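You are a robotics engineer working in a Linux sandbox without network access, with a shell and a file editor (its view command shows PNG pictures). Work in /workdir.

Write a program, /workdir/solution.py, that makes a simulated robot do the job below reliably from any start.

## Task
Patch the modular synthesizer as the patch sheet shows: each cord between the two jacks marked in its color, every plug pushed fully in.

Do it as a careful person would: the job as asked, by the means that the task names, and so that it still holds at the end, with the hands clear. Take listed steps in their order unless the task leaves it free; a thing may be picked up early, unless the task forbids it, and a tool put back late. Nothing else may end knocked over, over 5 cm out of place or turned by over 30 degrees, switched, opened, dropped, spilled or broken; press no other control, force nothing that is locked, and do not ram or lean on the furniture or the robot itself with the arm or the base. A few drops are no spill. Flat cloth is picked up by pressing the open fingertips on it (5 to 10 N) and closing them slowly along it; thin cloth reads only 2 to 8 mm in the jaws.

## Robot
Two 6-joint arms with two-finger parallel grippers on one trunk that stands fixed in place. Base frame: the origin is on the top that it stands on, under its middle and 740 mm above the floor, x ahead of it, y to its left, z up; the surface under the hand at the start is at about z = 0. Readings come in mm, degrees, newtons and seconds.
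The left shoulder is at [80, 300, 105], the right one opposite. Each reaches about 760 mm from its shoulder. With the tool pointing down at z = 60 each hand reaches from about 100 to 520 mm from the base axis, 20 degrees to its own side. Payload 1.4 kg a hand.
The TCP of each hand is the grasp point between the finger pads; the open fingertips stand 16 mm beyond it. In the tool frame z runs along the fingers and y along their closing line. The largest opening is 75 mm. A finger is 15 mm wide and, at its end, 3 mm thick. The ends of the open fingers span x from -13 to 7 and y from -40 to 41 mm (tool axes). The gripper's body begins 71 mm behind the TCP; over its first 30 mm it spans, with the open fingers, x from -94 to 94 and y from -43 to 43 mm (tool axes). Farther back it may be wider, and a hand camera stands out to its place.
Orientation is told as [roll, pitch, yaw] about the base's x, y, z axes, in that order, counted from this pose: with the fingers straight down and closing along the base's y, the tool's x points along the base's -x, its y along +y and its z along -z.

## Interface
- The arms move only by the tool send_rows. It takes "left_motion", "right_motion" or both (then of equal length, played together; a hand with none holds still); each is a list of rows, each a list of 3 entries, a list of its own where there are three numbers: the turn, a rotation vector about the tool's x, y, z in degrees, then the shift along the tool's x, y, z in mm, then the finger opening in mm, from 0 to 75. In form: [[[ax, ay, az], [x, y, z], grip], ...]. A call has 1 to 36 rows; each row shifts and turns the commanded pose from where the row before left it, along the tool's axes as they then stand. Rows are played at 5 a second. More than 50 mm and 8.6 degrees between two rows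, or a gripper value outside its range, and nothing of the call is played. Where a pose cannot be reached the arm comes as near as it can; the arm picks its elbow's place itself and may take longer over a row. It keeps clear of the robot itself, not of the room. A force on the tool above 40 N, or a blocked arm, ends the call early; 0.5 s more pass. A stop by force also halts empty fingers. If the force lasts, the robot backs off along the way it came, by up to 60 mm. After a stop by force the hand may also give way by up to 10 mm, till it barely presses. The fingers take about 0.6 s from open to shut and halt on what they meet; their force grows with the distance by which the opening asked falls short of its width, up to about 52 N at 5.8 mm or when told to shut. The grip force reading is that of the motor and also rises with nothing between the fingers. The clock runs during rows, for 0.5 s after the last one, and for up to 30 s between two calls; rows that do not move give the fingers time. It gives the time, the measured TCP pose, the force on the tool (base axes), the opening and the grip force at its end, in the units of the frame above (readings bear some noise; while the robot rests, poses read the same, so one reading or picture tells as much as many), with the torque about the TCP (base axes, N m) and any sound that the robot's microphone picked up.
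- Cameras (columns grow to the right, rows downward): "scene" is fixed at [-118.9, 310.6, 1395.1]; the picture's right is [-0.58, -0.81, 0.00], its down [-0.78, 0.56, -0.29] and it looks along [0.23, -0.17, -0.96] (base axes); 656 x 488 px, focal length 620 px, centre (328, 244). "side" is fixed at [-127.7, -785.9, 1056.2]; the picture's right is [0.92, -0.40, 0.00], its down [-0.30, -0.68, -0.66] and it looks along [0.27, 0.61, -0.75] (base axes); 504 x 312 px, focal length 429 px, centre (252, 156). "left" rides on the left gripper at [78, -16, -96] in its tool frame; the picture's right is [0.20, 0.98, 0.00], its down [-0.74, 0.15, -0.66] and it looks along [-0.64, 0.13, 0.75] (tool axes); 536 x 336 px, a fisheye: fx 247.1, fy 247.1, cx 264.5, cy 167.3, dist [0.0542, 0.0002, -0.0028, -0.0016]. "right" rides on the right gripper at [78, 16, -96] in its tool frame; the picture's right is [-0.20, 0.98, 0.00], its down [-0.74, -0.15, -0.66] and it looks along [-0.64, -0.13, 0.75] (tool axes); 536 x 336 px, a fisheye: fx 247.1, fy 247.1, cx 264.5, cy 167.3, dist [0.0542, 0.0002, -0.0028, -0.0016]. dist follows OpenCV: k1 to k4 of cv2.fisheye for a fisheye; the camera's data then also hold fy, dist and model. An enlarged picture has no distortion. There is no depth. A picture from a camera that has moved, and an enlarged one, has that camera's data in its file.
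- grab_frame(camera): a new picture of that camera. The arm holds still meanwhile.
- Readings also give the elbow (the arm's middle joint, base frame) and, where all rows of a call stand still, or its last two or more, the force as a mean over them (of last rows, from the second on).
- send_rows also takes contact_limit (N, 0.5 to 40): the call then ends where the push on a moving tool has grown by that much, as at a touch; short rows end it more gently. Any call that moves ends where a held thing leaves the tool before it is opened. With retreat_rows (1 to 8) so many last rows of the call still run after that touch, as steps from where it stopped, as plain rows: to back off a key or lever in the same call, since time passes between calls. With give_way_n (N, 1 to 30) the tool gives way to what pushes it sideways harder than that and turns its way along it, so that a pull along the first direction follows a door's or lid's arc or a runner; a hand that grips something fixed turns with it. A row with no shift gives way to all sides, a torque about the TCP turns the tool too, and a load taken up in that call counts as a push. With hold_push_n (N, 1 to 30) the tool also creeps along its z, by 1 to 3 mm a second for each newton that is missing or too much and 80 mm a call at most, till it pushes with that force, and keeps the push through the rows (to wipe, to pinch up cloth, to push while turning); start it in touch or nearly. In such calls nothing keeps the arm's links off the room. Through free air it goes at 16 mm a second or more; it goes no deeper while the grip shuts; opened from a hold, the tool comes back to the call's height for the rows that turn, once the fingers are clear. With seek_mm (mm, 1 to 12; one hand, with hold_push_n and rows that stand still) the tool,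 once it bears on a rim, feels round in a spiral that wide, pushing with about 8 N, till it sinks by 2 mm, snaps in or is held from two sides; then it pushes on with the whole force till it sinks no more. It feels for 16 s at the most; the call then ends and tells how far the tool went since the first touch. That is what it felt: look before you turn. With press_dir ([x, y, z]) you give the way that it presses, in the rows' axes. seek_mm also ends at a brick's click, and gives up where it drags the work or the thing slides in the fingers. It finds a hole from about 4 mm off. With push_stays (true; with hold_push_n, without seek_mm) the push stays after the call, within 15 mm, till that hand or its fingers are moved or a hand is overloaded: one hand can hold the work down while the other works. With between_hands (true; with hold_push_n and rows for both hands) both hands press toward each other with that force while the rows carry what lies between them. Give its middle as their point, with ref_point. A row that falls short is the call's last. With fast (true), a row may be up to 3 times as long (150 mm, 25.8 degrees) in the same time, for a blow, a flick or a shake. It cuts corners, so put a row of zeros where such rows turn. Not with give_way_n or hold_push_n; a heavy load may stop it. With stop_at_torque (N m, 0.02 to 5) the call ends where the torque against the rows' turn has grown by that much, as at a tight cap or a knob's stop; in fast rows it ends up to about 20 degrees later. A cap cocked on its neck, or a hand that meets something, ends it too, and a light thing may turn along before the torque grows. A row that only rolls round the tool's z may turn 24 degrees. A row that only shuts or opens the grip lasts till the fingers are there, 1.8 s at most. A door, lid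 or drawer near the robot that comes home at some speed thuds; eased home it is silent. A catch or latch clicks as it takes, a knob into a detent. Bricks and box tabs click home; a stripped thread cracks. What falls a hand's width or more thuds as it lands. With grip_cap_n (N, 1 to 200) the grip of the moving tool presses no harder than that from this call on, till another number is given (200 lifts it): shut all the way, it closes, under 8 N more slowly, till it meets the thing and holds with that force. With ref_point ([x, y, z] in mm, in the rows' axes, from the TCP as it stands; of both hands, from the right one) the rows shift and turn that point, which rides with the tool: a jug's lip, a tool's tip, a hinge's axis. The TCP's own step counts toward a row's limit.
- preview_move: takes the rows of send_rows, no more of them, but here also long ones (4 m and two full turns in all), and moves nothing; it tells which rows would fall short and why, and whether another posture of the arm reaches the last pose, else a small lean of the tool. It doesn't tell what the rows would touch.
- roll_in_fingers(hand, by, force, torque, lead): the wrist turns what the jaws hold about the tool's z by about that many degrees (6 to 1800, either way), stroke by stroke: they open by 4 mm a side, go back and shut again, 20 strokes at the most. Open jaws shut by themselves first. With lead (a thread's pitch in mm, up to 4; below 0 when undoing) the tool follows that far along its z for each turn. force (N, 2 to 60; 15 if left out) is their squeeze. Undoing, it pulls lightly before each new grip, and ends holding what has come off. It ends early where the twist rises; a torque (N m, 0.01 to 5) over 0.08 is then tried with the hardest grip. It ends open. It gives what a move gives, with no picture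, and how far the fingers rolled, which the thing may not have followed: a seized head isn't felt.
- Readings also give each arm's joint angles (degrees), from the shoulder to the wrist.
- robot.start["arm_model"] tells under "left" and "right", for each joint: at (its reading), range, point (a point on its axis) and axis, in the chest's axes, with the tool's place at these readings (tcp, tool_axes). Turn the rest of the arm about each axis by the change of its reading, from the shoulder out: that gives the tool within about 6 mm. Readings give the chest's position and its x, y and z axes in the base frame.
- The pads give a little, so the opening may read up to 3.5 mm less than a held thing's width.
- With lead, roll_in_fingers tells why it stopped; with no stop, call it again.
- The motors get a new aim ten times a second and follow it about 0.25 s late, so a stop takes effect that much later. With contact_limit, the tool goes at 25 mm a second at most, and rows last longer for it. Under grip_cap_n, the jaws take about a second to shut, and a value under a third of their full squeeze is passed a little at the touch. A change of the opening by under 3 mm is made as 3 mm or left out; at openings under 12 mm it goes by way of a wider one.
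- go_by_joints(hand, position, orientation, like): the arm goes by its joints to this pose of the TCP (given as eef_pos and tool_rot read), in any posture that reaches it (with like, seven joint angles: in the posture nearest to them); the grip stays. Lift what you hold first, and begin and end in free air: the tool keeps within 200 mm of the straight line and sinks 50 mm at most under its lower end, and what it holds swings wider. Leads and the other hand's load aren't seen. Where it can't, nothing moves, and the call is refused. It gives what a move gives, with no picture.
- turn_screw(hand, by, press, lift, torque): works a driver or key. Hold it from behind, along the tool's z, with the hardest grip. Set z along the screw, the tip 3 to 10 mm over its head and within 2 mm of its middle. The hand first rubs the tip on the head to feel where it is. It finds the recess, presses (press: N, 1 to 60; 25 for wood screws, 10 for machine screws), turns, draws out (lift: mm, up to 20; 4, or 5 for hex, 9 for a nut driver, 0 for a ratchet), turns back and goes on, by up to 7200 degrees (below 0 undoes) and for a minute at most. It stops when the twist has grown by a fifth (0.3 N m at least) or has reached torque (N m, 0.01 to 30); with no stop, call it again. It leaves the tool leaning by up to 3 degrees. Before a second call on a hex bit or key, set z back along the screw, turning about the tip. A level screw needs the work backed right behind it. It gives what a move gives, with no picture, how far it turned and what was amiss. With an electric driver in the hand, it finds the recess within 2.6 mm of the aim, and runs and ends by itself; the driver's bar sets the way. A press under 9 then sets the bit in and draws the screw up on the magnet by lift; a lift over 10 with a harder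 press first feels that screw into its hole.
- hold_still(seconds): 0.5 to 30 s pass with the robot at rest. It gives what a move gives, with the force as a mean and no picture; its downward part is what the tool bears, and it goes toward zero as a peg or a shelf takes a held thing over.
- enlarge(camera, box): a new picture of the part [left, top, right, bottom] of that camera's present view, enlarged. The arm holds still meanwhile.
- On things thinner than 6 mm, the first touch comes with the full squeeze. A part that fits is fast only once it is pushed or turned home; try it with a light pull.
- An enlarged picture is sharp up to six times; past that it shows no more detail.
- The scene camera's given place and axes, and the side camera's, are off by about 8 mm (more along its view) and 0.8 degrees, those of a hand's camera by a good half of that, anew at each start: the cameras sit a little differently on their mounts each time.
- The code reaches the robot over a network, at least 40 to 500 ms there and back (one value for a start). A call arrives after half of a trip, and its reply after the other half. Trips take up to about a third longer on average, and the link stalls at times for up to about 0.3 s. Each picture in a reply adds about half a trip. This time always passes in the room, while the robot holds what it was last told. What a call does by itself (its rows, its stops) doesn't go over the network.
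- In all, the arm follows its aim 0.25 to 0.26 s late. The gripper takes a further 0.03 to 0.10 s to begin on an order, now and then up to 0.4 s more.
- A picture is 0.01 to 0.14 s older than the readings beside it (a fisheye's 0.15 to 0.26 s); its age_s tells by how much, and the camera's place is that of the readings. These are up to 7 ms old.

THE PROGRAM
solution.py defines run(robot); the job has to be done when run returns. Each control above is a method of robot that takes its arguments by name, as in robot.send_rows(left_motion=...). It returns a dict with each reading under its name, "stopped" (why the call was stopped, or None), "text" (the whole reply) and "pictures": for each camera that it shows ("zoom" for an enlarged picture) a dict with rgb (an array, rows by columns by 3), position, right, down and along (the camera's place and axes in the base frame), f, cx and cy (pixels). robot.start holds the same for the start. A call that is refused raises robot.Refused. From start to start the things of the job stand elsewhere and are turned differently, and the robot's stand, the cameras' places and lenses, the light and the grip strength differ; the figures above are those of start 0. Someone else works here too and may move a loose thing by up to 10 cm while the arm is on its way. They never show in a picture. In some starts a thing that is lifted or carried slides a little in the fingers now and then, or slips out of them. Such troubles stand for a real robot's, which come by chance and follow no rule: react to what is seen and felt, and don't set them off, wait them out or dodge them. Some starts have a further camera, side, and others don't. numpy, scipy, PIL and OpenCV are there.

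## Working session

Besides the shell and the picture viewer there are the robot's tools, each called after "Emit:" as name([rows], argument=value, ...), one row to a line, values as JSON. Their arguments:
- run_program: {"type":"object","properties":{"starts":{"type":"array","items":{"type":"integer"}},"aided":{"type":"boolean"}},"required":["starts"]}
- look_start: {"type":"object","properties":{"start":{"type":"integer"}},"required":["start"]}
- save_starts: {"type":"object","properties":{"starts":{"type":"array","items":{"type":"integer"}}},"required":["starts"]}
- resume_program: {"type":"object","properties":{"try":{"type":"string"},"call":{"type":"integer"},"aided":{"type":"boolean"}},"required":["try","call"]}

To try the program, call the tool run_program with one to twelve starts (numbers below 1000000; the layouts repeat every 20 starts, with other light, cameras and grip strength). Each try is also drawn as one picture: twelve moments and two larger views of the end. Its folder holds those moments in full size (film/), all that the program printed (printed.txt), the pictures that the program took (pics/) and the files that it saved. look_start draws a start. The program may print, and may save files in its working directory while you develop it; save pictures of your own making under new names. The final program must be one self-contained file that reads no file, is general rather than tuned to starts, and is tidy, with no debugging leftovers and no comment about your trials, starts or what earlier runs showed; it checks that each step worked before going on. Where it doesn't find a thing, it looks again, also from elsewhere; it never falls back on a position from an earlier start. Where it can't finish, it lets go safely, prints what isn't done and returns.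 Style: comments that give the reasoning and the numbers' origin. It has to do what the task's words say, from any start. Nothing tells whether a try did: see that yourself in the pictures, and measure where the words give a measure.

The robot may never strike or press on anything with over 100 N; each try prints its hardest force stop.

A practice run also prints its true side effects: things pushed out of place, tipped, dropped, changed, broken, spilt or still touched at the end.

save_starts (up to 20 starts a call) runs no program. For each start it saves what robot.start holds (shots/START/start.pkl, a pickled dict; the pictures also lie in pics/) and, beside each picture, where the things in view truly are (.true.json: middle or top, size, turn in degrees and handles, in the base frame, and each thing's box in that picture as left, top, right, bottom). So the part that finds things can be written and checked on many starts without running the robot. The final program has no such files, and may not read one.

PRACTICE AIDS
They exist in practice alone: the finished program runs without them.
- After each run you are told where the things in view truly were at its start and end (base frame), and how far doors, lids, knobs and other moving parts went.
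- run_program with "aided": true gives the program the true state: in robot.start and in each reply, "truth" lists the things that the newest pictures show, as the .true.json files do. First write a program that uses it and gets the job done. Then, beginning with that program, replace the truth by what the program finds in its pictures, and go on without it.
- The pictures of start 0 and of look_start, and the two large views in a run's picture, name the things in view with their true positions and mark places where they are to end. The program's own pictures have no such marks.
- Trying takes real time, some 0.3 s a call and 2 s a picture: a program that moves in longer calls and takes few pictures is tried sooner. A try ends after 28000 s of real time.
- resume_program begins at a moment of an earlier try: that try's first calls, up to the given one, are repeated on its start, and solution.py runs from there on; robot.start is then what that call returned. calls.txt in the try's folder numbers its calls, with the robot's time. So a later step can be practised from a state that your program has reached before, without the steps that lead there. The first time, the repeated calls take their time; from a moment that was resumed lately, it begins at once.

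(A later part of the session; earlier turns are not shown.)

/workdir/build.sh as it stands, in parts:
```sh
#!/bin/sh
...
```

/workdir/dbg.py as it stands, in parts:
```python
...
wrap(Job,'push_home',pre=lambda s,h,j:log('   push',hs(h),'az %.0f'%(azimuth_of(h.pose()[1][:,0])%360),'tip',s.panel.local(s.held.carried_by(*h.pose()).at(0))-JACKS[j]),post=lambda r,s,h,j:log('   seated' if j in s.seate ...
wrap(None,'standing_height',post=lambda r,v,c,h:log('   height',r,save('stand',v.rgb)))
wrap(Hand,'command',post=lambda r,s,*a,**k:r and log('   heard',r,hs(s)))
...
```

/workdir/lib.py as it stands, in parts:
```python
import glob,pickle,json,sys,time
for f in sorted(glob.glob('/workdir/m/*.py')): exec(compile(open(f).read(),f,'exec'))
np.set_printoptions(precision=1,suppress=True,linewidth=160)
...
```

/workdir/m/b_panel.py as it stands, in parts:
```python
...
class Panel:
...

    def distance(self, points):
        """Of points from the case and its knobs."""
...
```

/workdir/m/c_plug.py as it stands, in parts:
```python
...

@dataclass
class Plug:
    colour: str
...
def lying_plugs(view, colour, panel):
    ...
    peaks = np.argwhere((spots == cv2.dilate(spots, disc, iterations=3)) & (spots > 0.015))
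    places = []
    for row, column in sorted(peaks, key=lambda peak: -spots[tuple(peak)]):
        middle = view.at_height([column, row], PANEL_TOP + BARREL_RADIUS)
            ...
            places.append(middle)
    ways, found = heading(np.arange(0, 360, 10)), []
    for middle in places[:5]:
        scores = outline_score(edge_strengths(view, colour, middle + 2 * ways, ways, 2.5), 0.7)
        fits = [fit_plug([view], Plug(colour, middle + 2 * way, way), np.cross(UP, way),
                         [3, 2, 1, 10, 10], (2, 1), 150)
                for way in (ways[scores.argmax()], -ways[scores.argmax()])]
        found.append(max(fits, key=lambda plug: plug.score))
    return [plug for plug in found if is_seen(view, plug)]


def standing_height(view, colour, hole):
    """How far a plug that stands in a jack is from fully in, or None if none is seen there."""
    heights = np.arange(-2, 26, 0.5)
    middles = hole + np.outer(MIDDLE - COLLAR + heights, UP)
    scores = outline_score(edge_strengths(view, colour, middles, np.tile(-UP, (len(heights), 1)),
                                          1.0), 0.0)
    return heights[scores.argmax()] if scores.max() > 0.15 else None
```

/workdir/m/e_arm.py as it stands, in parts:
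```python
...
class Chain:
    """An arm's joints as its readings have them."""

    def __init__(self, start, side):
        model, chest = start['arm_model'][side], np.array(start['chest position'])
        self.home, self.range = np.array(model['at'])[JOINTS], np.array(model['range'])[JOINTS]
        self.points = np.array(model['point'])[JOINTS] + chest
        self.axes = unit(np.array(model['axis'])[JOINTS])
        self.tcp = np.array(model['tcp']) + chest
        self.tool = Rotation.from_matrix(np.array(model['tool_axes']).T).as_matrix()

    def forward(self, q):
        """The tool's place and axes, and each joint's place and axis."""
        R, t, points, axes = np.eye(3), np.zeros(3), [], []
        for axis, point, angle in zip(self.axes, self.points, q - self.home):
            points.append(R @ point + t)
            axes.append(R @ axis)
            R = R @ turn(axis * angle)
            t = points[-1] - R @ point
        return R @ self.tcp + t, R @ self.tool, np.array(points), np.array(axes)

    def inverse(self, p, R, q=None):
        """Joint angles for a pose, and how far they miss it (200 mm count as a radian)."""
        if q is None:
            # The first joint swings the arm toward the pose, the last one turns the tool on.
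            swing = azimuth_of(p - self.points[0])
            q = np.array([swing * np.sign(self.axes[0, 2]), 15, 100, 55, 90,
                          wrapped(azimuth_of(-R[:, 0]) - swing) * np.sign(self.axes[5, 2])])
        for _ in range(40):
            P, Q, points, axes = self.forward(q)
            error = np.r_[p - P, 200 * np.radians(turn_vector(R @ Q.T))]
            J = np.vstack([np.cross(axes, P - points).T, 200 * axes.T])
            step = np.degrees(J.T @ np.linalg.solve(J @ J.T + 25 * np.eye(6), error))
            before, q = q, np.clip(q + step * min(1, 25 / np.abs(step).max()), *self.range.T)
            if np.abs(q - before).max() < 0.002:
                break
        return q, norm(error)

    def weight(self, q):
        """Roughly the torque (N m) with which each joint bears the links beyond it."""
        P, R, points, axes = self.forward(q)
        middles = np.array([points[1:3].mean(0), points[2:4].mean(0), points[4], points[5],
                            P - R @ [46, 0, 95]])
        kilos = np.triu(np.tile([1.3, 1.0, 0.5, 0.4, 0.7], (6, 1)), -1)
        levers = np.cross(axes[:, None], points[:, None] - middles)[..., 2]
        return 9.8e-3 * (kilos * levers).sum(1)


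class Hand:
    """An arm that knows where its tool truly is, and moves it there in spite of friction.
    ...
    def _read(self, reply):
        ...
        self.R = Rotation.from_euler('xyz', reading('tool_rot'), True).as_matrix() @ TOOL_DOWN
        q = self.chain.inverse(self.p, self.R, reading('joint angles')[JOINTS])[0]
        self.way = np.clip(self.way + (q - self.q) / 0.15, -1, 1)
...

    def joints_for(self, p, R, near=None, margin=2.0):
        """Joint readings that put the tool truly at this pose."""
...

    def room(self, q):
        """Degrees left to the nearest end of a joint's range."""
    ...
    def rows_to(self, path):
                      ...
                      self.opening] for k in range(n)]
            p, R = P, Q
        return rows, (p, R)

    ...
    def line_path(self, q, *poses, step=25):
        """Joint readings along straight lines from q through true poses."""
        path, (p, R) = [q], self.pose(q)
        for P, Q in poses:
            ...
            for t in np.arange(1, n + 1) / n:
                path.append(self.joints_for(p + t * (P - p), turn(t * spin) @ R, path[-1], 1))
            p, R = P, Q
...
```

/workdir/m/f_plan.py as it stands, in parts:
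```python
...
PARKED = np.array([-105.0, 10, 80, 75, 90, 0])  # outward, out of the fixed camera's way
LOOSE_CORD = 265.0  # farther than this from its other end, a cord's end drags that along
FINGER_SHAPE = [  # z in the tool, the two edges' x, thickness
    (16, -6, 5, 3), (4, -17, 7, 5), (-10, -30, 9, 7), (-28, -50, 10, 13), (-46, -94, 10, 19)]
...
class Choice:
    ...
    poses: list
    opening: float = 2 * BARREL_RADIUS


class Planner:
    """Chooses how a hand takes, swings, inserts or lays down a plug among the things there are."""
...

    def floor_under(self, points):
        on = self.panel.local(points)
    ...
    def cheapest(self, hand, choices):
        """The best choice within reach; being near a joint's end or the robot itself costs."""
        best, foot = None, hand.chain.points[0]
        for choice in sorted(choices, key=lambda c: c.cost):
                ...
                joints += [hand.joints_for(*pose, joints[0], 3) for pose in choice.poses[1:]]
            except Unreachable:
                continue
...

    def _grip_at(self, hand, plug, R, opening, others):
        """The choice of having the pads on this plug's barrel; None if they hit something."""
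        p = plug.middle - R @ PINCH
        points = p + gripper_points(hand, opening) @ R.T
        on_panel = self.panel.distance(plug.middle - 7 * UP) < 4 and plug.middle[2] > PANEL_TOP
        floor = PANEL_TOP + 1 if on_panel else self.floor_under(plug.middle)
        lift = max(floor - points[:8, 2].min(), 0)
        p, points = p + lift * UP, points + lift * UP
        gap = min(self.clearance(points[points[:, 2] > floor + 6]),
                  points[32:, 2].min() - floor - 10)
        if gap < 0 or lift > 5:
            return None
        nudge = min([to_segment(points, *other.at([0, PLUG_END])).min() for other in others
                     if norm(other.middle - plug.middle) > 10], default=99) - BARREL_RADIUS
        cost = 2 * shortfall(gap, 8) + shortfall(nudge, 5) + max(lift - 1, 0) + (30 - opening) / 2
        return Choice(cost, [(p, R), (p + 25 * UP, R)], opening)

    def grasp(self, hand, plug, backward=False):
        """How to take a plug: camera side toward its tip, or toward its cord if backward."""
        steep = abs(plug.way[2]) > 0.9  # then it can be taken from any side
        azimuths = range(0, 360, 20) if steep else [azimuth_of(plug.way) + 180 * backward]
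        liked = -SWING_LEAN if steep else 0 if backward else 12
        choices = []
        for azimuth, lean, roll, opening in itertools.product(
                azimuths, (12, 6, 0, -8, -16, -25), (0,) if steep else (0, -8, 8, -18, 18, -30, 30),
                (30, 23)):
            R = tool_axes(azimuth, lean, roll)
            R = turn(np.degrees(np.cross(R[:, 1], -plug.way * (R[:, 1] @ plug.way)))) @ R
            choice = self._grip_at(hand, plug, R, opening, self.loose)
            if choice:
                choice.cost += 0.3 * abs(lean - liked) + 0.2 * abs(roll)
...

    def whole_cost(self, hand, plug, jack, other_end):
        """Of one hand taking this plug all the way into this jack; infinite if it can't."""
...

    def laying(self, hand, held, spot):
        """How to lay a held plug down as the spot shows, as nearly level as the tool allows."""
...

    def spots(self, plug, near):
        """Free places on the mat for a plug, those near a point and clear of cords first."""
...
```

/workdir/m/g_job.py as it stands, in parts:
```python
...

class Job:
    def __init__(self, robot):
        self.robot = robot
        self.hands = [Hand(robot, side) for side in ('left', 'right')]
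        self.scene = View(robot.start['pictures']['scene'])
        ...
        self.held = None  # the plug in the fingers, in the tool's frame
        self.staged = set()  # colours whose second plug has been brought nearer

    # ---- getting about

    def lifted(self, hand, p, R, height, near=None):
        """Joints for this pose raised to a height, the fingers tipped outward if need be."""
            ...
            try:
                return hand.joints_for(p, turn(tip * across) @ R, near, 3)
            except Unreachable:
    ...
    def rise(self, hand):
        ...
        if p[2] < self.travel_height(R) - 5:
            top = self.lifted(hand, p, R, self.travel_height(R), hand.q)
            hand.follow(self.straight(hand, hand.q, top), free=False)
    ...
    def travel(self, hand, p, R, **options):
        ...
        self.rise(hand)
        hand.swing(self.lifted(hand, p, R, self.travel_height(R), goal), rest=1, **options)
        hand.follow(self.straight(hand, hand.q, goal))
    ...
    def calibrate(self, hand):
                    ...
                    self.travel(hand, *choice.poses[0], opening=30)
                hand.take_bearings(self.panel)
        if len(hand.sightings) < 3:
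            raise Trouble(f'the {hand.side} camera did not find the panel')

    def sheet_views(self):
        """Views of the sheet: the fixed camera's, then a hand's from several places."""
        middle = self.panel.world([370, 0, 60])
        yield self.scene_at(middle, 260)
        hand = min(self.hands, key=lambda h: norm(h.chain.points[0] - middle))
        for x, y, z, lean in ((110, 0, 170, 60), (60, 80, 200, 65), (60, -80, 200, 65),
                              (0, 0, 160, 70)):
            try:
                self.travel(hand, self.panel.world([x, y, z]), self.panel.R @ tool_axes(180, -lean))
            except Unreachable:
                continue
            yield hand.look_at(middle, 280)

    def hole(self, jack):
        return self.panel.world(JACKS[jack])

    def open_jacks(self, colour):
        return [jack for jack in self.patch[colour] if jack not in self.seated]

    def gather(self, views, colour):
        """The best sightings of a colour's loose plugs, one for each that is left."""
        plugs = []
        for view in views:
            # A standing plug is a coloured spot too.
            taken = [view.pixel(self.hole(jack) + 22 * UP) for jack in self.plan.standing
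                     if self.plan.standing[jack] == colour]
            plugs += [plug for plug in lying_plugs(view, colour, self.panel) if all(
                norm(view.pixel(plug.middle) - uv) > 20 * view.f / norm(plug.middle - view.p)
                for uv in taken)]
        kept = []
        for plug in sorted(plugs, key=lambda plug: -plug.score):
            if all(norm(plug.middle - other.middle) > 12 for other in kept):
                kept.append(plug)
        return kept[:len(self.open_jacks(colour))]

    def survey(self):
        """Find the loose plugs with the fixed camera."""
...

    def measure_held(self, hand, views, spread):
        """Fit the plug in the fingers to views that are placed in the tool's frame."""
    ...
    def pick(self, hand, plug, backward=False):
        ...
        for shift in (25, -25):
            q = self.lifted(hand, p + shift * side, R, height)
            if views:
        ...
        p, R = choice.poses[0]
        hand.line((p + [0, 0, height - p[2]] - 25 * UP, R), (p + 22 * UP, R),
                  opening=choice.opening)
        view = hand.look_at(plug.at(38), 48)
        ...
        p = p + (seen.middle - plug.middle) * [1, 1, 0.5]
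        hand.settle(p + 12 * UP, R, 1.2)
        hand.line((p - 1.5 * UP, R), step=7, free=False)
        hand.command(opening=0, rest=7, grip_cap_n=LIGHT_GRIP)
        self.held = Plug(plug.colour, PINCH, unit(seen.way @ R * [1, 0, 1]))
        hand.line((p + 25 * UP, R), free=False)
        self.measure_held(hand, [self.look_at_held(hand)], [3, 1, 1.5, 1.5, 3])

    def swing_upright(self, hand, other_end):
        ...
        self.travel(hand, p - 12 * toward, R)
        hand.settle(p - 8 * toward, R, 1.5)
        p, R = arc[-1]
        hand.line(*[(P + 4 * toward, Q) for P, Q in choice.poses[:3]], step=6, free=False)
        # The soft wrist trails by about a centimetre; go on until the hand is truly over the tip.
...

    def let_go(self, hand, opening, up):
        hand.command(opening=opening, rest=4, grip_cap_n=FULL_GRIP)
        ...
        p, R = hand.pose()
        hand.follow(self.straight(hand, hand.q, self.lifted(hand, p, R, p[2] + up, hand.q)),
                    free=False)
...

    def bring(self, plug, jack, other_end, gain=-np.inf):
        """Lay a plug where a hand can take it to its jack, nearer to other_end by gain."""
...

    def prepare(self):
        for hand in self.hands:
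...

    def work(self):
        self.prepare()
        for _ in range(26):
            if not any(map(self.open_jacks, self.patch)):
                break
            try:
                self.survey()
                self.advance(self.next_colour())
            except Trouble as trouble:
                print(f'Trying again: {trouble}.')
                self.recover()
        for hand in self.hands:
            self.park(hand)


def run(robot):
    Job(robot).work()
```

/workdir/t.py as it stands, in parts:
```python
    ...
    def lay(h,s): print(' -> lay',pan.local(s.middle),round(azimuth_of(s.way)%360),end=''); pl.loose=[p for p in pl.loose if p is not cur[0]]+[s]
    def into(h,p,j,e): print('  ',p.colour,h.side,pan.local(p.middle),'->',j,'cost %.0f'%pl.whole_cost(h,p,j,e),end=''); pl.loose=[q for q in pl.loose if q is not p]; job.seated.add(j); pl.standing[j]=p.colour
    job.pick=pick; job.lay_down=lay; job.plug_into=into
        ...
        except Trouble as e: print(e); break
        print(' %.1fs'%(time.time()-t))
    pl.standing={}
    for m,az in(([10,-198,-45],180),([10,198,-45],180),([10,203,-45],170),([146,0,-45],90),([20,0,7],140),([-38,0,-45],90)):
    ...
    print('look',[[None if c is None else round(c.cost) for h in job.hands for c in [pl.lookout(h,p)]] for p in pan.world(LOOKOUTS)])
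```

```bash
cd /workdir; cat > ed.py <<'E'
def _f(f): return '/workdir/m/'+f+'.py' if '.' not in f else f
def sub(f,a,b):
    s=open(_f(f)).read()
    if s.count(a)!=1: print('EDIT FAILED',f,s.count(a),a[:70]); return
    open(_f(f),'w').write(s.replace(a,b))
def between(f,a,z,b):
    s=open(_f(f)).read(); i=s.find(a); j=s.find(z,i+1) if z else len(s)
    if s.count(a)!=1 or j<0: print('EDIT FAILED',f,s.count(a),j,a[:70]); open('/workdir/failed.txt','a').write(b); return
    open(_f(f),'w').write(s[:i]+b+s[j:])
E
cat > e1.py <<'E'
from ed import *
between('c_plug','    places = []\n    for row, column in sorted(peaks',None,'''    ways, found = heading(np.arange(0, 360, 10)), []
    for row, column in sorted(peaks, key=lambda peak: -spots[tuple(peak)])[:6]:
        on_top, on_mat = (view.at_height([column, row], z + BARREL_RADIUS)
                          for z in (PANEL_TOP, MAT_TOP))
        if panel.local(on_mat)[0] > MAT_BACK + 30:  # the sheet has coloured spots too
            continue
        # Near the case's edge a spot may be on top of it or down beside it.
        inside = -panel.beside(on_top)
        fits = []
        for middle in [on_top] * int(inside > -2) + [on_mat] * int(inside < 8):
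            best = ways[outline_score(edge_strengths(view, colour, middle + 2 * ways, ways, 2.5),
                                      0.7).argmax()]
            fits += [fit_plug([view], Plug(colour, middle + 2 * way, way), np.cross(UP, way),
                              [3, 2, 1, 10, 10], (2, 1), 150) for way in (best, -best)]
        found.append(max(fits, key=lambda plug: plug.score))
    return [plug for plug in found if is_seen(view, plug)]


def drawn_back(view, plug):
    """How far the barrel is seen behind this pose, along its axis; None if it isn't seen."""
    shifts = np.arange(-8, 26, 0.25)
    scores = outline_score(edge_strengths(view, plug.colour, plug.at(MIDDLE + shifts),
                                          np.tile(plug.way, (len(shifts), 1)), 0.8), 0.0)
    return shifts[scores.argmax()] if scores.max() > 0.15 else None


''')
sub('b_panel','''    def distance(self, points):''','''    def beside(self, points):
        """How far points lie outside the case's outline as seen from above."""
        return to_box(self.local(points)[..., :2], [FRONT_WALL, -HALF_WIDTH],
                      [BACK_WALL, HALF_WIDTH])

    def distance(self, points):''')
sub('f_plan',"LOOSE_CORD = 265.0  # farther than this from its other end, a cord's end drags that along\n",
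"SLACK = 295.0  # of a cord's 370 mm, what is left to span when it has risen over the case\n")
sub('f_plan','''@dataclass
class Choice:''','''def cord_needed(plug, point):
    """To span from a lying plug to a point; the cord runs straight on for a while first."""
    return 35 + norm((plug.at(PLUG_END + 35) - point)[:2])


@dataclass
class Choice:''')
sub('f_plan','''    opening: float = 2 * BARREL_RADIUS
''','''    opening: float = 2 * BARREL_RADIUS
    aside: np.ndarray = None  # how far the hand stands off the plug's middle to clear a wall
''')
between('f_plan','    def _grip_at(','    def grasp(','''    def _grip_at(self, hand, plug, R, opening, others):
        """The choice of having the pads on this plug's barrel; None if they hit something.

        Beside a wall the hand stands off the middle, so that one finger slides down the wall and
        wedges the plug away from it.
        """
        p = plug.middle - R @ PINCH
        points = p + gripper_points(hand, opening) @ R.T
        on_panel = self.panel.beside(plug.middle) < 0
        floor = PANEL_TOP + 1 if on_panel else self.floor_under(plug.middle)
        lift = max(floor - points[:8, 2].min(), 0)
        if lift > 5 or points[32:, 2].min() + lift < floor + 10:
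            return None
        p, points = p + lift * UP, points + lift * UP
        away = unit(R[:, 1] * [1, 1, 0])
        away *= np.sign(np.diff(self.panel.distance(plug.middle + np.outer([-1, 1], away))))
        for aside in (0,) if on_panel else (0, 3, 6, 9):
            gap = self.clearance(points[points[:, 2] > floor + 6 * on_panel - 1] + aside * away)
            if gap > (0 if on_panel or aside == 9 else 2):
                break
        else:
            return None
        nudge = min([to_segment(points, *other.at([0, PLUG_END])).min() for other in others
                     if norm(other.middle - plug.middle) > 10], default=99) - BARREL_RADIUS
        cost = (shortfall(gap, 8) + 2 * aside + shortfall(nudge, 5) + max(lift - 1, 0)
                + (30 - opening) / 2)
        p = p + aside * away
        return Choice(cost, [(p, R), (p + 25 * UP, R)], opening, aside * away)

''')
sub('f_plan','(30, 23)):','(30, 22)):')
between('f_plan','    def spots(',None,'''    def spots(self, plug, ends):
        """(cost, plug) for free places on the mat whence the cord reaches these points."""
        places = [(x, side * y) for x in (10, 60, 110, 160) for y in range(240, 420, 20)
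                  for side in (-1, 1)] + [(x, y) for x in (190, 205) for y in range(-240, 241, 30)]
        others = [other for other in self.loose if norm(other.middle - plug.middle) > 1]
        cords = [np.max([tint_of(view, c) for c in COLOURS if c != plug.colour], 0)
                 for view in self.views]
        found = []
        for (x, y), slant in itertools.product(places, range(-120, 121, 20)):
            spot = Plug(plug.colour, self.panel.world([x, y, MAT_TOP + BARREL_RADIUS - PANEL_TOP]),
                        self.panel.R @ heading(180 + slant))
            line = spot.at(np.arange(0, PLUG_END + 25, 3))
            gap = min([to_segment(line, *other.at([0, PLUG_END])).min() for other in others],
                      default=99)
            if gap < 27 or self.panel.beside(line).min() < 10 or \\
                    self.panel.local(line[:25])[:, 0].max() > MAT_BACK - 22:
                continue
            covered = max(((view.sample(image, line[None]) > 0.15) & view.sees(line)).sum()
                          for view, image in zip(self.views, cords))
            # A twist in its cord rolls a plug sideways by up to 25 mm.
            rolled = line[:25] + np.multiply.outer([-25, 25], np.cross(UP, spot.way))[:, None]
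            spans = np.array([cord_needed(spot, end) for end in ends])
            found.append((0.05 * spans[0] + 0.5 * shortfall(SLACK - 20, spans[0])
                          + 0.2 * np.maximum(spans[1:] - SLACK, 0).sum() + 0.03 * abs(slant)
                          + 4 * covered + shortfall(self.panel.beside(rolled).min(), 28), spot))
        return sorted(found, key=lambda pair: pair[0])

    def lookout(self, hand, point):
        """How to hold the camera so that it sees a point, clear of the fingers and the case."""
        choices = []
        for slant, lean in itertools.product(range(-90, 91, 30), (10, 0, -15, -30)):
            R = self.panel.R @ tool_axes(180 + slant, lean)
            eye = point - 270 * R @ heading(180, 70)  # the point is seen just ahead of the fingers
            hidden = shortfall(self.panel.distance(np.linspace(point, eye, 40)).min(), 7)
            p = eye - R @ hand.mount_p
            if self.clearance(p + gripper_points(hand, 30) @ R.T) > 60:
                choices.append(Choice(3 * hidden + 0.03 * abs(slant) + 0.1 * abs(lean), [(p, R)]))
        return self.cheapest(hand, choices)

''')
sub('f_plan','''    def floor_under(''','''    def lying(self, colour):
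        return [plug for plug in self.loose if plug.colour == colour]

    def floor_under(''')
sub('g_job','''

class Job:
''','''# Where a hand looks for a plug that the fixed camera can't see: along the walls, on top, outside.
LOOKOUTS = [(x, side * y, z) for side in (-1, 1) for x, y, z in (
    (0, 200, -45), (110, 200, -45), (148, 90, -45), (-40, 90, -45), (50, 90, 8), (10, 350, -45),
    (170, 320, -45))]


class Missed(Trouble):
    """The plug is still in the fingers, but not where it was thought to be."""


class Job:
''')
sub('g_job','''        self.staged = set()  # colours whose second plug has been brought nearer
''','''        self.staged = set()  # colours whose second plug has been brought nearer
        self.failures = dict.fromkeys(COLOURS, 0)  # since each cord's last progress
        self.last_seen = {}  # colour: where its loose end was left
''')
sub('g_job','''    def measure_held(''','''    def search(self, colour):
        """Find a colour's loose plugs with the hands' cameras, which see behind the case too."""
        near, views, plugs = self.last_seen.get(colour, self.panel.o), [], []
        for point in sorted(self.panel.world(LOOKOUTS), key=lambda point: norm(point - near)):
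            ways = [(choice.cost + 0.01 * norm(point - hand.chain.points[0]), hand, choice)
                    for hand in self.hands for choice in [self.plan.lookout(hand, point)] if choice]
            if not ways:
                continue
            _, hand, choice = min(ways, key=lambda way: way[0])
            self.travel(hand, *choice.poses[0])
            views.append(hand.look_at(point, 100))
            plugs = self.gather(views, colour)
            if len(plugs) == len(self.open_jacks(colour)):
                break
        if plugs:
            self.plan.loose = [plug for plug in self.plan.loose if plug.colour != colour] + plugs

    def measure_held(''')
sub('g_job','''            q = self.lifted(hand, p + shift * side, R, height)''','''            q = self.lifted(hand, p + shift * side + 2 * choice.aside, R, height)''')
sub('g_job','''        hand.line((p + [0, 0, height - p[2]] - 25 * UP, R), (p + 22 * UP, R),
                  opening=choice.opening)''','''        away = unit(choice.aside)
        hand.line((p + 6 * away + shortfall(p[2], height - 25) * UP, R),
                  (p + 6 * away + 22 * UP, R), opening=choice.opening)''')
sub('g_job','''        hand.settle(p + 12 * UP, R, 1.2)
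        hand.line((p - 1.5 * UP, R), step=7, free=False)
''','''        hand.settle(p + 2 * away + 12 * UP, R, 1.2)
        if norm(choice.aside) > 4:  # let the wall guide the finger down behind the plug
            p = p - 4 * away - 2 * UP
            hand.line((p + 14 * UP, R), step=4, free=False)
        hand.line((p - 1.5 * UP, R), step=7, free=False)
''')
sub('g_job','''        hand.line((p + 25 * UP, R), free=False)
        self.measure''','''        hand.line((p + 12 * away + 25 * UP, R), free=False)
        self.measure''')
sub('g_job','''        hand.settle(p - 8 * toward, R, 1.5)
''','''        hand.settle(p - 8 * toward, R, 1.5)
        hand.command(rest=2, grip_cap_n=LIGHT_GRIP)
''')
between('g_job','        hand.take_bearings(self.panel)\n        ahead, aside','    def let_go(','''        hand.take_bearings(self.panel)
        slid = drawn_back(self.look_at_held(hand), self.held)
        if slid is None or abs(slid) > 1.3:
            raise Missed('the plug has slid in the fingers')
        ahead, aside = unit(R[:, 0] * [1, 1, 0]), R[:, 1]
        # The camera judges least well how far the tip is from it, so try that way first.
        for shift in (0, 2.5 * ahead, -2.5 * ahead, 2.5 * aside, -2.5 * aside, 5 * ahead,
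                      -5 * ahead):
            hand.settle(p + shift + 4 * UP, R)
            hand.line((p + shift - 15 * UP, R), step=5, free=False)
            if hand.pose()[0][2] < p[2] - 7:
                return self.push_home(hand, jack)
            hand.line((p + shift + 6 * UP, R), free=False)
        raise Missed(f'the plug did not enter {jack_name(jack)}')

    def push_home(self, hand, jack):
        """Push straight down until the plug snaps in, and let go of it.

        A command that merely lies below the plug would bend the soft wrist and jam the shaft,
        so each joint is given the very torque of a vertical push.
        """
        tip, colour = self.held.at(0), self.held.colour
        for forces in ((3, 6, 9), (9, 13, 17, 21, 24, 27), (27, 29, 31, 33)):
            heard = hand.command([hand.pushing(hand.q, tip, -force * UP) for force in forces])
            if 'snap' in heard:
                hand.command([hand.pushing(hand.q, tip, -24 * UP)])
                break
        hand.command(np.linspace(hand.aim_q, hand.q, 4)[1:])
        p, R = hand.pose()
        if 'snap' not in heard and (p + R @ tip)[2] > PANEL_TOP - COLLAR + 4:
            hand.line((p + 30 * UP, R), step=6, free=False)
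            raise Missed(f'the plug did not go home in {jack_name(jack)}')
        self.plan.standing[jack] = colour
        self.let_go(hand, 26, 40)
        hand.take_bearings(self.panel)
        home = self.plug_in(jack)
        proud = drawn_back(hand.look_at(home.middle, 40), home)
        if proud is None and 'snap' in heard or proud is not None and proud < 2.5:
            self.seated.add(jack)

''')
sub('g_job','''    def open_jacks(''','''    def plug_in(self, jack):
        """The plug that belongs in a jack, fully in."""
        colour = next(colour for colour, jacks in self.patch.items() if jack in jacks)
        return Plug(colour, self.hole(jack) + (MIDDLE - COLLAR) * UP, -UP)

    def open_jacks(''')
between('g_job','    def bring(','    def prepare(','''    def bring(self, plug, jack, ends):
        """Lay a plug where a hand can take it to its jack and its cord reaches the ends."""
        grasps = [(choice.cost + 20 * backward, hand, backward) for hand in self.hands
                  for backward in (False, True)
                  for choice in [self.plan.grasp(hand, plug, backward)] if choice]
        best = np.inf, None, None, None
        for cost, spot in self.plan.spots(plug, ends)[:200]:
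            if cost + 10 > best[0] or not grasps:
                break
            ways = []
            for effort, hand, backward in grasps:
                held = Plug(plug.colour, PINCH, heading(180 * backward, 0 if backward else 8))
                laying = self.plan.laying(hand, held, spot)
                ways.append((effort + laying.cost if laying else np.inf, hand, backward))
            effort, hand, backward = min(ways, key=lambda way: way[0])
            if cost + effort / 2 < best[0]:
                cost += effort / 2 + min(self.plan.whole_cost(h, spot, jack, ends[0])
                                         for h in self.hands)
                best = min(best, (cost, spot, hand, backward), key=lambda way: way[0])
        _, spot, hand, backward = best
        if spot is not None:
            self.pick(hand, plug, backward)
            hand.command(rest=3, grip_cap_n=FULL_GRIP)
            self.last_seen[plug.colour] = spot.middle
            self.lay_down(hand, spot)
        return spot is not None

    def plug_into(self, hand, plug, jack, other_end):
        self.pick(hand, plug)
        for again in (True, False):
            self.swing_upright(hand, other_end)
            try:
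                return self.insert(hand, jack)
            except Missed:
                if not again:
                    raise

    def advance(self, colour):
        """Do the next thing that this cord needs."""
        jacks = self.open_jacks(colour)
        if len(self.plan.lying(colour)) < len(jacks) or self.failures[colour] % 2:
            self.search(colour)
        plugs = self.plan.lying(colour)
        if not plugs:
            raise Trouble(f'no loose {colour} plug was found')
        jacks.sort(key=lambda jack: norm(self.hole(jack) - plugs[0].middle))
        hole = self.hole(jacks[0])
        plugs.sort(key=lambda plug: norm(plug.middle - hole))
        # The nearer plug goes first, unless that would drag the other one. Then it is laid
        # within the cord's reach instead, and the farther one goes first.
        if len(plugs) == 2 and cord_needed(plugs[1], hole) > SLACK:
            if colour not in self.staged and cord_needed(plugs[0], hole) > SLACK:
                self.staged.add(colour)
                if self.bring(plugs[0], jacks[1], [hole, plugs[1].at(PLUG_END)]):
                    return
            plugs.reverse()
        for plug in plugs:
            ends = [other.at(PLUG_END) for other in plugs if other is not plug] + \\
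                [self.hole(jack) for jack in self.patch[colour] if jack in self.seated] + [hole]
            self.last_seen[colour] = ends[0] if len(plugs) == 2 else plug.middle
            costs = [self.plan.whole_cost(hand, plug, jacks[0], ends[0]) for hand in self.hands]
            if np.isfinite(min(costs)):
                return self.plug_into(self.hands[np.argmin(costs)], plug, jacks[0], ends[0])
            if self.bring(plug, jacks[0], [hole, ends[0]] if len(jacks) == 2 else ends[:1]):
                return
        raise Trouble(f'the {colour} plug cannot be reached')

    def recover(self):
        """After trouble: lay down what is still held, and get the fingers open and clear."""
        for hand in self.hands:
            if self.held is not None and hand.opening == 0 and hand.width > 5:
                ends = [self.hole(jack) for jack in self.patch[self.held.colour]
                        if jack in self.seated] + [self.last_seen.get(self.held.colour, hand.p)]
                for _, spot in self.plan.spots(self.held, ends[:1]):
                    if self.plan.laying(hand, self.held, spot):
                        self.lay_down(hand, spot)
                        break
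            if hand.opening == 0:
                self.let_go(hand, 26, 25)
        self.held = None

    def next_colour(self):
        """A cord that is half done; else the one nearest, so that none is drawn over another.

        A cord that keeps failing waits until the others are done; None if nothing is left.
        """
        def rank(colour):
            nearness = [self.panel.distance(plug.middle) for plug in self.plan.lying(colour)]
            return (self.failures[colour] // 3, len(self.open_jacks(colour)),
                    min(nearness, default=999))
        left = [c for c in self.patch if self.open_jacks(c) and self.failures[c] < 4]
        return min(left, key=rank, default=None)

''')
between('g_job','    def work(','def run(','''    def work(self):
        self.prepare()
        for _ in range(45):
            self.survey()
            colour = self.next_colour()
            if colour is None:
                break
            try:
                self.advance(colour)
                self.failures[colour] = 0
            except Trouble as trouble:
                print(f'Trying again: {trouble}.')
                self.failures[colour] += 1
                self.recover()


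''')
sub('g_job','''            plugs += [plug for plug in lying_plugs(view, colour, self.panel) if all(''','''            if (colour, 'plugs') not in view.maps:
                view.maps[colour, 'plugs'] = lying_plugs(view, colour, self.panel)
            plugs += [plug for plug in view.maps[colour, 'plugs'] if all(''')
sub('dbg.py',"wrap(None,'standing_height',post=lambda r,v,c,h:log('   height',r,save('stand',v.rgb)))","""wrap(None,'drawn_back',post=lambda r,v,p:log('   back',r,save('back',draw(v,[p]))))
def _ga(r,s,views,c):
    if views is not s.plan.views: log('  search',save('search',draw(views[-1],r)),*map(fp,r))
wrap(Job,'gather',post=_ga)
Missed.__init__=lambda s,m:(Exception.__init__(s,m),log('   missed:',m))[0]""")
E
python3 e1.py; ./build.sh; python3 t.py
```

```text
dict_keys(['scene', 'pan', 'plugs', 'tiles', 'sheet_scene', 'sheet_hand', 'name', 'z', 'tiles2', 'plugs2', 'hand'])
layout 236 66
   yellow left [ 10. 225. -45.] -> 1 cost 6 0.4s
   yellow left [ 10. 265. -45.] -> 12 cost 0 0.3s
   purple right [  10. -225.  -45.] -> 6 cost 5 0.7s
   purple right [  10. -265.  -45.] -> 3 cost 5 0.9s
  pick right [  10. -305.  -45.] False -> lay [205. -60. -45.] 100 22.3s
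   red right [  10. -345.  -45.] -> 10 cost 6 0.6s
   red left [205. -60. -45.] -> 0 cost 12 0.8s
  pick left [ 10. 305. -45.] False -> lay [ 10. 260. -45.] 120 1.7s
   green left [ 10. 345. -45.] -> 4 cost 6 0.3s
   green left [ 10. 260. -45.] -> 15 cost 9 0.6s
  pick left [ 10. 385. -45.] False -> lay [ 10. 260. -45.] 120 1.8s
   blue left [ 10. 425. -45.] -> 2 cost 6 0.3s
   blue left [ 10. 260. -45.] -> 14 cost 8 0.3s
  pick right [  10. -385.  -45.] False -> lay [  10. -260.  -45.] 180 3.7s
   orange right [  10. -425.  -45.] -> 5 cost 6 0.3s
   orange right [  10. -260.  -45.] -> 11 cost 7 0.7s
   g [10, -198, -45] 180 [None, None, (37, 22, 9), None]
   g [10, 198, -45] 180 [(37, 22, 9), None, None, None]
   g [10, 203, -45] 170 [(43, 22, 9), None, None, None]
   g [146, 0, -45] 90 [None, (44, 22, 9), None, None]
   g [20, 0, 7] 140 [(4, 30, 0), None, (0, 30, 0), (4, 30, 0)]
   g [-38, 0, -45] 90 [(37, 22, 9), None, None, (36, 22, 9)]
look [[44, 2], [None, 2], [40, 39], [3, 2], [4, 4], [5, 6], [None, 2], [6, 71], [2, None], [9, None], [4, 5], [4, 4], [2, None], [2, None]]
layout 250 230
   yellow left [ 10. 225. -45.] -> 1 cost 8 0.3s
   yellow left [ 10. 265. -45.] -> 12 cost 0 0.2s
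   purple left [  10. -225.  -45.] -> 6 cost 5 0.6s
   purple left [  10. -265.  -45.] -> 3 cost 3 0.4s
  pick left [  10. -305.  -45.] False -> lay [205. -60. -45.] 80 3.3s
   red left [  10. -345.  -45.] -> 10 cost 7 0.3s
   red left [205. -60. -45.] -> 0 cost 5 0.3s
  pick left [ 10. 305. -45.] False -> lay [ 10. 260. -45.] 120 0.8s
   green left [ 10. 345. -45.] -> 4 cost 6 0.3s
   green left [ 10. 260. -45.] -> 15 cost 7 0.3s
  pick left [ 10. 385. -45.] False -> lay [ 10. 260. -45.] 120 1.7s
   blue left [ 10. 425. -45.] -> 2 cost 9 0.4s
   blue left [ 10. 260. -45.] -> 14 cost 8 0.4s
  pick right [  10. -385.  -45.] False -> lay [  10. -260.  -45.] 180 3.3s
   orange left [  10. -425.  -45.] -> 5 cost 18 2.1s
   orange left [  10. -260.  -45.] -> 11 cost 6 0.6s
   g [10, -198, -45] 180 [(44, 22, 9), (43, 22, 9), (37, 22, 9), (45, 22, 9)]
   g [10, 198, -45] 180 [(37, 22, 9), None, None, None]
   g [10, 203, -45] 170 [(35, 22, 6), (41, 22, 9), None, None]
   g [146, 0, -45] 90 [None, (44, 22, 9), None, None]
   g [20, 0, 7] 140 [(2, 30, 0), None, None, None]
   g [-38, 0, -45] 90 [(40, 22, 9), (45, 22, 9), None, None]
look [[7, 2], [2, 2], [9, None], [2, 3], [3, 4], [3, 2], [3, 2], [2, None], [2, None], [40, None], [None, None], [3, None], [2, None], [2, None]]
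layout 205 130
   yellow left [ 10. 225. -45.] -> 1 cost 12 0.3s
   yellow left [ 10. 265. -45.] -> 12 cost 0 0.2s
   purple right [  10. -225.  -45.] -> 6 cost 7 0.4s
   purple left [  10. -265.  -45.] -> 3 cost 6 0.4s
  pick left [  10. -305.  -45.] False -> lay [205. -60. -45.] 80 3.8s
   red left [  10. -345.  -45.] -> 10 cost 13 0.9s
   red left [205. -60. -45.] -> 0 cost 9 0.5s
  pick left [ 10. 305. -45.] False -> lay [ 10. 260. -45.] 120 0.7s
   green left [ 10. 345. -45.] -> 4 cost 6 0.3s
   green left [ 10. 260. -45.] -> 15 cost 7 0.4s
  pick left [ 10. 385. -45.] False -> lay [ 10. 260. -45.] 120 1.8s
   blue left [ 10. 425. -45.] -> 2 cost 6 0.3s
   blue left [ 10. 260. -45.] -> 14 cost 8 0.3s
  pick right [  10. -385.  -45.] False -> lay [  10. -260.  -45.] 180 4.2s
   orange right [  10. -425.  -45.] -> 5 cost 17 0.5s
   orange right [  10. -260.  -45.] -> 11 cost 9 0.7s
   g [10, -198, -45] 180 [None, None, (37, 22, 9), (45, 22, 9)]
   g [10, 198, -45] 180 [(42, 22, 9), None, None, None]
   g [10, 203, -45] 170 [(41, 22, 9), None, None, None]
   g [146, 0, -45] 90 [(46, 22, 9), (38, 22, 9), None, None]
   g [20, 0, 7] 140 [(2, 30, 0), None, (2, 30, 0), (7, 30, 0)]
   g [-38, 0, -45] 90 [(38, 22, 9), None, None, (40, 22, 9)]
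look [[18, 2], [38, 2], [7, 39], [2, 3], [4, 4], [4, 8], [4, 2], [None, None], [2, None], [10, None], [None, 4], [9, 5], [2, None], [2, None]]
layout 270 90
   yellow left [ 10. 225. -45.] -> 1 cost 5 0.3s
   yellow left [ 10. 265. -45.] -> 12 cost 0 0.3s
   purple right [  10. -225.  -45.] -> 6 cost 5 0.6s
   purple right [  10. -265.  -45.] -> 3 cost 5 0.7s
  pick right [  10. -305.  -45.] False -> lay [ 205. -120.  -45.] 260 22.4s
  pick left [  10. -345.  -45.] True -> lay [205. 120. -45.] 80 19.0s
   red left [205. 120. -45.] -> 10 cost 4 0.5s
   red left [ 205. -120.  -45.] -> 0 cost 8 0.7s
  pick left [ 10. 305. -45.] False -> lay [ 10. 260. -45.] 120 1.8s
   green left [ 10. 345. -45.] -> 4 cost 6 0.3s
   green left [ 10. 260. -45.] -> 15 cost 8 0.5s
  pick left [ 10. 385. -45.] False -> lay [ 10. 260. -45.] 120 2.2s
   blue left [ 10. 425. -45.] -> 2 cost 6 0.4s
   blue left [ 10. 260. -45.] -> 14 cost 8 0.4s
  pick right [  10. -385.  -45.] False -> lay [  10. -260.  -45.] 180 4.9s
   orange right [  10. -425.  -45.] -> 5 cost 6 0.4s
   orange right [  10. -260.  -45.] -> 11 cost 8 0.9s
   g [10, -198, -45] 180 [None, None, (37, 22, 9), None]
   g [10, 198, -45] 180 [(37, 22, 9), None, None, None]
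   g [10, 203, -45] 170 [(35, 22, 6), None, None, None]
   g [146, 0, -45] 90 [None, (47, 22, 9), None, None]
   g [20, 0, 7] 140 [(4, 30, 0), None, (5, 30, 0), (7, 30, 0)]
   g [-38, 0, -45] 90 [(37, 22, 9), None, None, (36, 22, 9)]
look [[6, 2], [None, 2], [43, 43], [2, 2], [4, 4], [5, 2], [None, 2], [3, 71], [2, None], [39, None], [4, 5], [3, 4], [2, None], [2, None]]
```

```bash
cd /workdir; cat > t2.py <<'E'
from lib import *
np.set_printoptions(precision=3)
for n in (0,3):
  s=start(n)
  for side in('left','right'):
    c=Chain(s,side); P,R,pts,ax=c.forward(np.array([0,0,90,0,90,0.]))
    print(side,c.range.tolist(),'\n',np.c_[pts,ax],P,'\n',R.round(3).tolist())
E
python3 t2.py
```

```text
left [[-148.0, 173.0], [-88.0, 118.0], [2.0, 175.0], [-88.0, 88.0], [2.0, 178.0], [-118.0, 118.0]] 
 [[ 60.    300.     64.1     0.      0.     -1.   ]
 [ 80.001 300.006 105.      0.      1.      0.   ]
 [ 79.967 299.957 368.998   0.      1.     -0.   ]
 [324.949 299.952 428.968   0.      1.     -0.   ]
 [398.872 299.949 468.476  -0.      0.      1.   ]
 [434.258 299.959 429.006  -1.     -0.     -0.   ]] [565.215 300.    385.015] 
 [[0.0, -0.0, 1.0], [-0.0, 1.0, 0.0], [-1.0, -0.0, 0.0]]
right [[-148.0, 173.0], [-88.0, 118.0], [2.0, 175.0], [-88.0, 88.0], [2.0, 178.0], [-118.0, 118.0]] 
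 [[  60.    -300.      64.1      0.       0.       1.   ]
 [  80.001 -299.982  105.      -0.       1.       0.   ]
 [  80.017 -299.934  369.006   -0.       1.      -0.   ]
 [ 324.989 -300.017  429.029   -0.       1.      -0.   ]
 [ 398.933 -299.959  468.48     0.      -0.      -1.   ]
 [ 434.216 -300.044  429.053    1.       0.       0.   ]] [ 565.236 -300.024  385.057] 
 [[0.0, -0.0, 1.0], [0.0, 1.0, 0.0], [-1.0, 0.0, 0.0]]
left [[-148.0, 173.0], [-88.0, 118.0], [2.0, 175.0], [-88.0, 88.0], [2.0, 178.0], [-118.0, 118.0]] 
 [[ 60.1   299.8    64.      0.      0.     -1.   ]
 [ 80.117 299.733 104.9    -0.      1.      0.   ]
 [ 80.139 299.774 368.949  -0.      1.      0.   ]
 [325.104 299.761 428.905  -0.      1.      0.   ]
 [399.107 299.882 468.407   0.      0.      1.   ]
 [434.415 299.854 428.896  -1.     -0.      0.   ]] [565.357 299.831 384.94 ] 
 [[-0.0, -0.0, 1.0], [0.0, 1.0, 0.0], [-1.0, 0.0, -0.0]]
right [[-148.0, 173.0], [-88.0, 118.0], [2.0, 175.0], [-88.0, 88.0], [2.0, 178.0], [-118.0, 118.0]] 
 [[  60.1   -300.2     64.       0.       0.       1.   ]
 [  80.101 -300.161  104.9      0.       1.       0.   ]
 [  80.11  -300.177  368.922    0.       1.      -0.   ]
 [ 325.125 -300.194  428.981    0.       1.      -0.   ]
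 [ 399.154 -300.202  468.467    0.      -0.      -1.   ]
 [ 434.443 -300.202  428.972    1.      -0.       0.   ]] [ 565.435 -300.162  384.937] 
 [[0.0, 0.0, 1.0], [-0.0, 1.0, -0.0], [-1.0, -0.0, 0.0]]
```

```bash
cd /workdir; cat > e1.py <<'E'
from ed import *
between('e_arm',"        self.tool = Rotation.from_matrix(np.array(model['tool_axes'])",'    def weight(',"""        self.tool = Rotation.from_matrix(np.array(model['tool_axes']).T).as_matrix()
        # The links, taken in the posture with the upper arm upright and all the rest level.
        tcp, self.level_tool, points, axes = self.forward(self.SQUARE)
        wrist = np.r_[points[4, :2], points[5, 2]]  # where the last two axes meet
        self.to_wrist = (wrist - tcp) @ self.level_tool
        self.links = np.diff(np.vstack([points[:4], wrist]), axis=0) @ [1, 0, 1j]
        self.senses = np.round(axes[range(6), [2, 1, 1, 1, 2, 0]])

    def forward(self, q):
        \"\"\"The tool's place and axes, and each joint's place and axis.\"\"\"
        R, t, points, axes = np.eye(3), np.zeros(3), [], []
        for axis, point, angle in zip(self.axes, self.points, q - self.home):
            points.append(R @ point + t)
            axes.append(R @ axis)
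            R = R @ turn(axis * angle)
            t = points[-1] - R @ point
        return R @ self.tcp + t, R @ self.tool, np.array(points), np.array(axes)

    def inverse(self, p, R):
        \"\"\"Joint angles for a pose, with the elbow up; the joints' ranges are not heeded.\"\"\"
        wrist = p + R @ self.to_wrist - self.points[0]
        swing = azimuth_of(wrist)
        pitch, side, roll = Rotation.from_matrix(
            turn(-swing * UP) @ R @ self.level_tool.T).as_euler('YZX', True)
        # In the arm's upright plane, points are complex numbers: ahead and up.
        foot, upper, fore, last = self.links
        span = norm(wrist[:2]) + 1j * wrist[2] - foot - last * np.exp(-1j * np.radians(pitch))
        cosine = (abs(span) ** 2 + abs(upper) ** 2 - abs(fore) ** 2) / (2 * abs(span * upper))
        if abs(cosine) > 1:
            raise Unreachable('out of reach')
        elbow = abs(upper) * span / abs(span) * np.exp(1j * np.arccos(cosine))
        first, second = np.angle([upper / elbow, fore / (span - elbow)], deg=True)
        q = self.SQUARE + self.senses * [swing, first, second - first, wrapped(pitch - second),
                                         side, roll]
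        P, Q, points, axes = self.forward(q)  # one step more for the model's rounded figures
        J = np.vstack([np.cross(axes, P - points).T, 200 * axes.T])
        error = np.r_[p - P, 200 * cv2.Rodrigues(R @ Q.T)[0].ravel()]
        return q + np.degrees(np.linalg.solve(J.T @ J + np.eye(6), J.T @ error))

""")
sub('e_arm','''    """An arm's joints as its readings have them."""
''','''    """An arm's joints as its readings have them."""

    SQUARE = np.array([0.0, 0, 90, 0, 90, 0])
''')
sub('e_arm',"q = self.chain.inverse(self.p, self.R, reading('joint angles')[JOINTS])[0]","q = self.chain.inverse(self.p, self.R)  # finer than the joint angles are told")
between('e_arm','    def joints_for(','    def room(','''    def joints_for(self, p, R, margin=2.0):
        """Joint readings that put the tool truly at this pose."""
        tilt, foot = turn(np.r_[self.errors[self.BASE_TILT], 0]), self.chain.points[0]
        q = self.chain.inverse((p - foot - self.errors[self.BASE_SHIFT]) @ tilt + foot, tilt.T @ R)
        q = q - self.errors[self.OFFSET]
        q = q - self.errors[self.SAG] * self.chain.weight(q)
        if self.room(q) < margin:
            raise Unreachable('out of reach')
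        return q

''')
sub('e_arm',"turn(t * spin) @ R, path[-1], 1))","turn(t * spin) @ R, 1))")
sub('e_arm',"path, (p, R) = [q], self.pose(q)","path, (p, R) = [], self.pose(q)")
sub('e_arm',"""            p, R = P, Q
        return path[1:]""","""            p, R = P, Q
        return path""")
between('f_plan',"        best, foot = None, hand.chain.points[0]","            except Unreachable","""        best = None
        for choice in sorted(choices, key=lambda c: c.cost):
            if best and choice.cost >= best.cost:
                break
            try:
                joints = [hand.joints_for(*pose, 3) for pose in choice.poses]
""")
sub('g_job',"def lifted(self, hand, p, R, height, near=None):","def lifted(self, hand, p, R, height):")
sub('g_job',"turn(tip * across) @ R, near, 3)","turn(tip * across) @ R, 3)")
sub('g_job',"self.travel_height(R), hand.q)","self.travel_height(R))")
sub('g_job',"self.travel_height(R), goal)","self.travel_height(R))")
sub('g_job',"p[2] + up, hand.q)","p[2] + up)")
between('f_plan','    def whole_cost(','    def laying(','''    def onward_cost(self, hand, jack, other_end):
        """Of a hand swinging a plug upright and putting it into a jack; infinite if it can't."""
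        upright, lying = (Plug('', PINCH, heading(0, a)) for a in (UPRIGHT, 10))
        return cost_of(self.insertion(hand, upright, jack)) + cost_of(
            self.swing(hand, lying, other_end))

''')
sub('f_plan','''class Planner:''','''def cost_of(choice):
    return np.inf if choice is None else choice.cost


class Planner:''')
between('g_job',"        best = np.inf, None, None, None","        _, spot, hand, backward = best","""        onward = {hand: self.plan.onward_cost(hand, jack, ends[0]) for hand in self.hands}
        best = np.inf, None, None, None
        for cost, spot in self.plan.spots(plug, ends)[:200]:
            if cost + min(onward.values()) + 3 > best[0] or not grasps:
                break
            ways = []
            for effort, hand, backward in grasps:
                held = Plug(plug.colour, PINCH, heading(180 * backward, 0 if backward else 8))
                ways.append((effort + cost_of(self.plan.laying(hand, held, spot)), hand, backward))
            effort, hand, backward = min(ways, key=lambda way: way[0])
            if cost + effort + min(onward.values()) < best[0]:
                cost += effort + min(onward[h] + cost_of(self.plan.grasp(h, spot))
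                                     for h in self.hands if onward[h] < np.inf)
                best = min(best, (cost, spot, hand, backward), key=lambda way: way[0])
""")
sub('g_job',"            costs = [self.plan.whole_cost(hand, plug, jacks[0], ends[0]) for hand in self.hands]","""            costs = [cost_of(self.plan.grasp(hand, plug))
                     + self.plan.onward_cost(hand, jacks[0], ends[0]) for hand in self.hands]""")
sub('g_job',"            if cost + min(onward.values()) + 3 > best[0] or not grasps:","            if not grasps or cost + min(onward.values()) + min(g[0] for g in grasps) >= best[0]:")
sub('t.py',"pl.whole_cost(h,p,j,e)","(pl.onward_cost(h,j,e)+cost_of(pl.grasp(h,p)))")
sub('t.py',"    pl.standing={}\n","    pl.standing={}\n    continue\n")
sub('t.py',"def into(h,p,j,e): print(","def into(h,p,j,e): p.colour in('red','orange') and print(")
sub('t.py',"print(' %.1fs'%(time.time()-t))","print(' %.1fs'%(time.time()-t),end='\\n' if c in('red','orange') else '')")
E
python3 e1.py; cat > t2.py <<'E'
from lib import *
s=start(3); rng=np.random.default_rng(0)
for side in('left','right'):
    c=Chain(s,side); e=[]
    for k in range(300):
        q=rng.uniform([-140,-40,20,-85,20,-115],[140,90,170,85,160,115]); p,R,pts,_=c.forward(q)
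        try: e.append(np.abs(c.inverse(p,R)-q).max())
        except Unreachable: e.append(999)
    print(np.percentile(e,[50,80,90,95,100])*1000)
E
python3 t2.py; python3 t.py
```

```text
[     0.       0.       0.2     19.4 247104.3]
[     0.       0.       0.    9011.1 219586.4]
dict_keys(['scene', 'pan', 'plugs', 'tiles', 'sheet_scene', 'sheet_hand', 'name', 'z', 'tiles2', 'plugs2', 'hand'])
layout 236 66
 0.3s 0.3s 0.3s 0.3s  pick right [  10. -305.  -45.] False -> lay [205. -60. -45.] 100 6.1s
   red right [  10. -345.  -45.] -> 10 cost 6 0.5s
   red left [205. -60. -45.] -> 0 cost 12 0.5s
  pick left [ 10. 305. -45.] False -> lay [205. 180. -45.] 80 2.3s 0.3s 0.3s  pick left [ 10. 385. -45.] False -> lay [ 10. 260. -45.] 180 2.7s 0.4s 0.4s  pick right [  10. -385.  -45.] False -> lay [  10. -260.  -45.] 180 2.7s
   orange right [  10. -425.  -45.] -> 5 cost 6 0.5s
   orange right [  10. -260.  -45.] -> 11 cost 7 0.6s
layout 250 230
 0.3s 0.3s 0.3s 0.3s  pick left [  10. -305.  -45.] False -> lay [205. -60. -45.] 80 1.8s
   red left [  10. -345.  -45.] -> 10 cost 7 0.5s
   red left [205. -60. -45.] -> 0 cost 5 0.5s
  pick left [ 10. 305. -45.] False -> lay [205.  60. -45.] 280 1.6s 0.3s 0.3s  pick left [ 10. 385. -45.] False -> lay [ 10. 260. -45.] 180 2.1s 0.3s 0.3s  pick right [  10. -385.  -45.] False -> lay [  10. -260.  -45.] 180 2.6s
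   orange left [  10. -425.  -45.] -> 5 cost 18 0.7s
   orange left [  10. -260.  -45.] -> 11 cost 6 0.7s
layout 205 130
 0.4s 0.4s 0.4s 0.4s  pick left [  10. -305.  -45.] False -> lay [205. -60. -45.] 80 3.4s
   red left [  10. -345.  -45.] -> 10 cost 13 0.5s
   red left [205. -60. -45.] -> 0 cost 9 0.6s
  pick left [ 10. 305. -45.] False -> lay [205.  60. -45.] 280 2.1s 0.3s 0.2s  pick left [ 10. 385. -45.] False -> lay [ 10. 280. -45.] 160 2.7s 0.3s 0.3s  pick right [  10. -385.  -45.] False -> lay [  10. -300.  -45.] 220 3.3s
   orange right [  10. -425.  -45.] -> 5 cost 17 0.5s
   orange left [  10. -300.  -45.] -> 11 cost 6 0.5s
layout 270 90
 0.3s 0.3s 0.3s 0.3s  pick right [  10. -305.  -45.] False -> lay [ 205. -120.  -45.] 260 6.1s
  pick right [  10. -345.  -45.] False -> lay [205.   0. -45.] 120 6.5s
   red left [205.   0. -45.] -> 10 cost 10 0.6s
   red left [ 205. -120.  -45.] -> 0 cost 8 0.6s
  pick left [ 10. 305. -45.] False -> lay [205. 180. -45.] 80 2.5s 0.4s 0.4s  pick left [ 10. 385. -45.] False -> lay [ 10. 260. -45.] 180 3.2s 0.5s 0.4s  pick right [  10. -385.  -45.] False -> lay [  10. -260.  -45.] 180 4.0s
   orange right [  10. -425.  -45.] -> 5 cost 6 0.7s
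   orange right [  10. -260.  -45.] -> 11 cost 8 0.7s
```

```bash
cd /workdir; cat > e1.py <<'E'
from ed import *
sub('e_arm',"""        if abs(cosine) > 1:
            raise Unreachable('out of reach')
        elbow = abs(upper) * span / abs(span) * np.exp(1j * np.arccos(cosine))
""","""        elbow = abs(upper) * span / abs(span) * np.exp(1j * np.arccos(np.clip(cosine, -1, 1)))
""")
sub('e_arm',"return q + np.degrees(np.linalg.solve(J.T @ J + np.eye(6), J.T @ error))","return q + np.degrees(np.linalg.solve(J.T @ J + np.eye(6), J.T @ error)).clip(-1, 1)")
sub('e_arm',"""        self.points = np.array(model['point'])""","""        self.range[2, 0] = 28  # the elbow is straight at 14 degrees; nearer, it loses control
        self.points = np.array(model['point'])""")
E
python3 e1.py; ./build.sh
```

```text
(no output)
```

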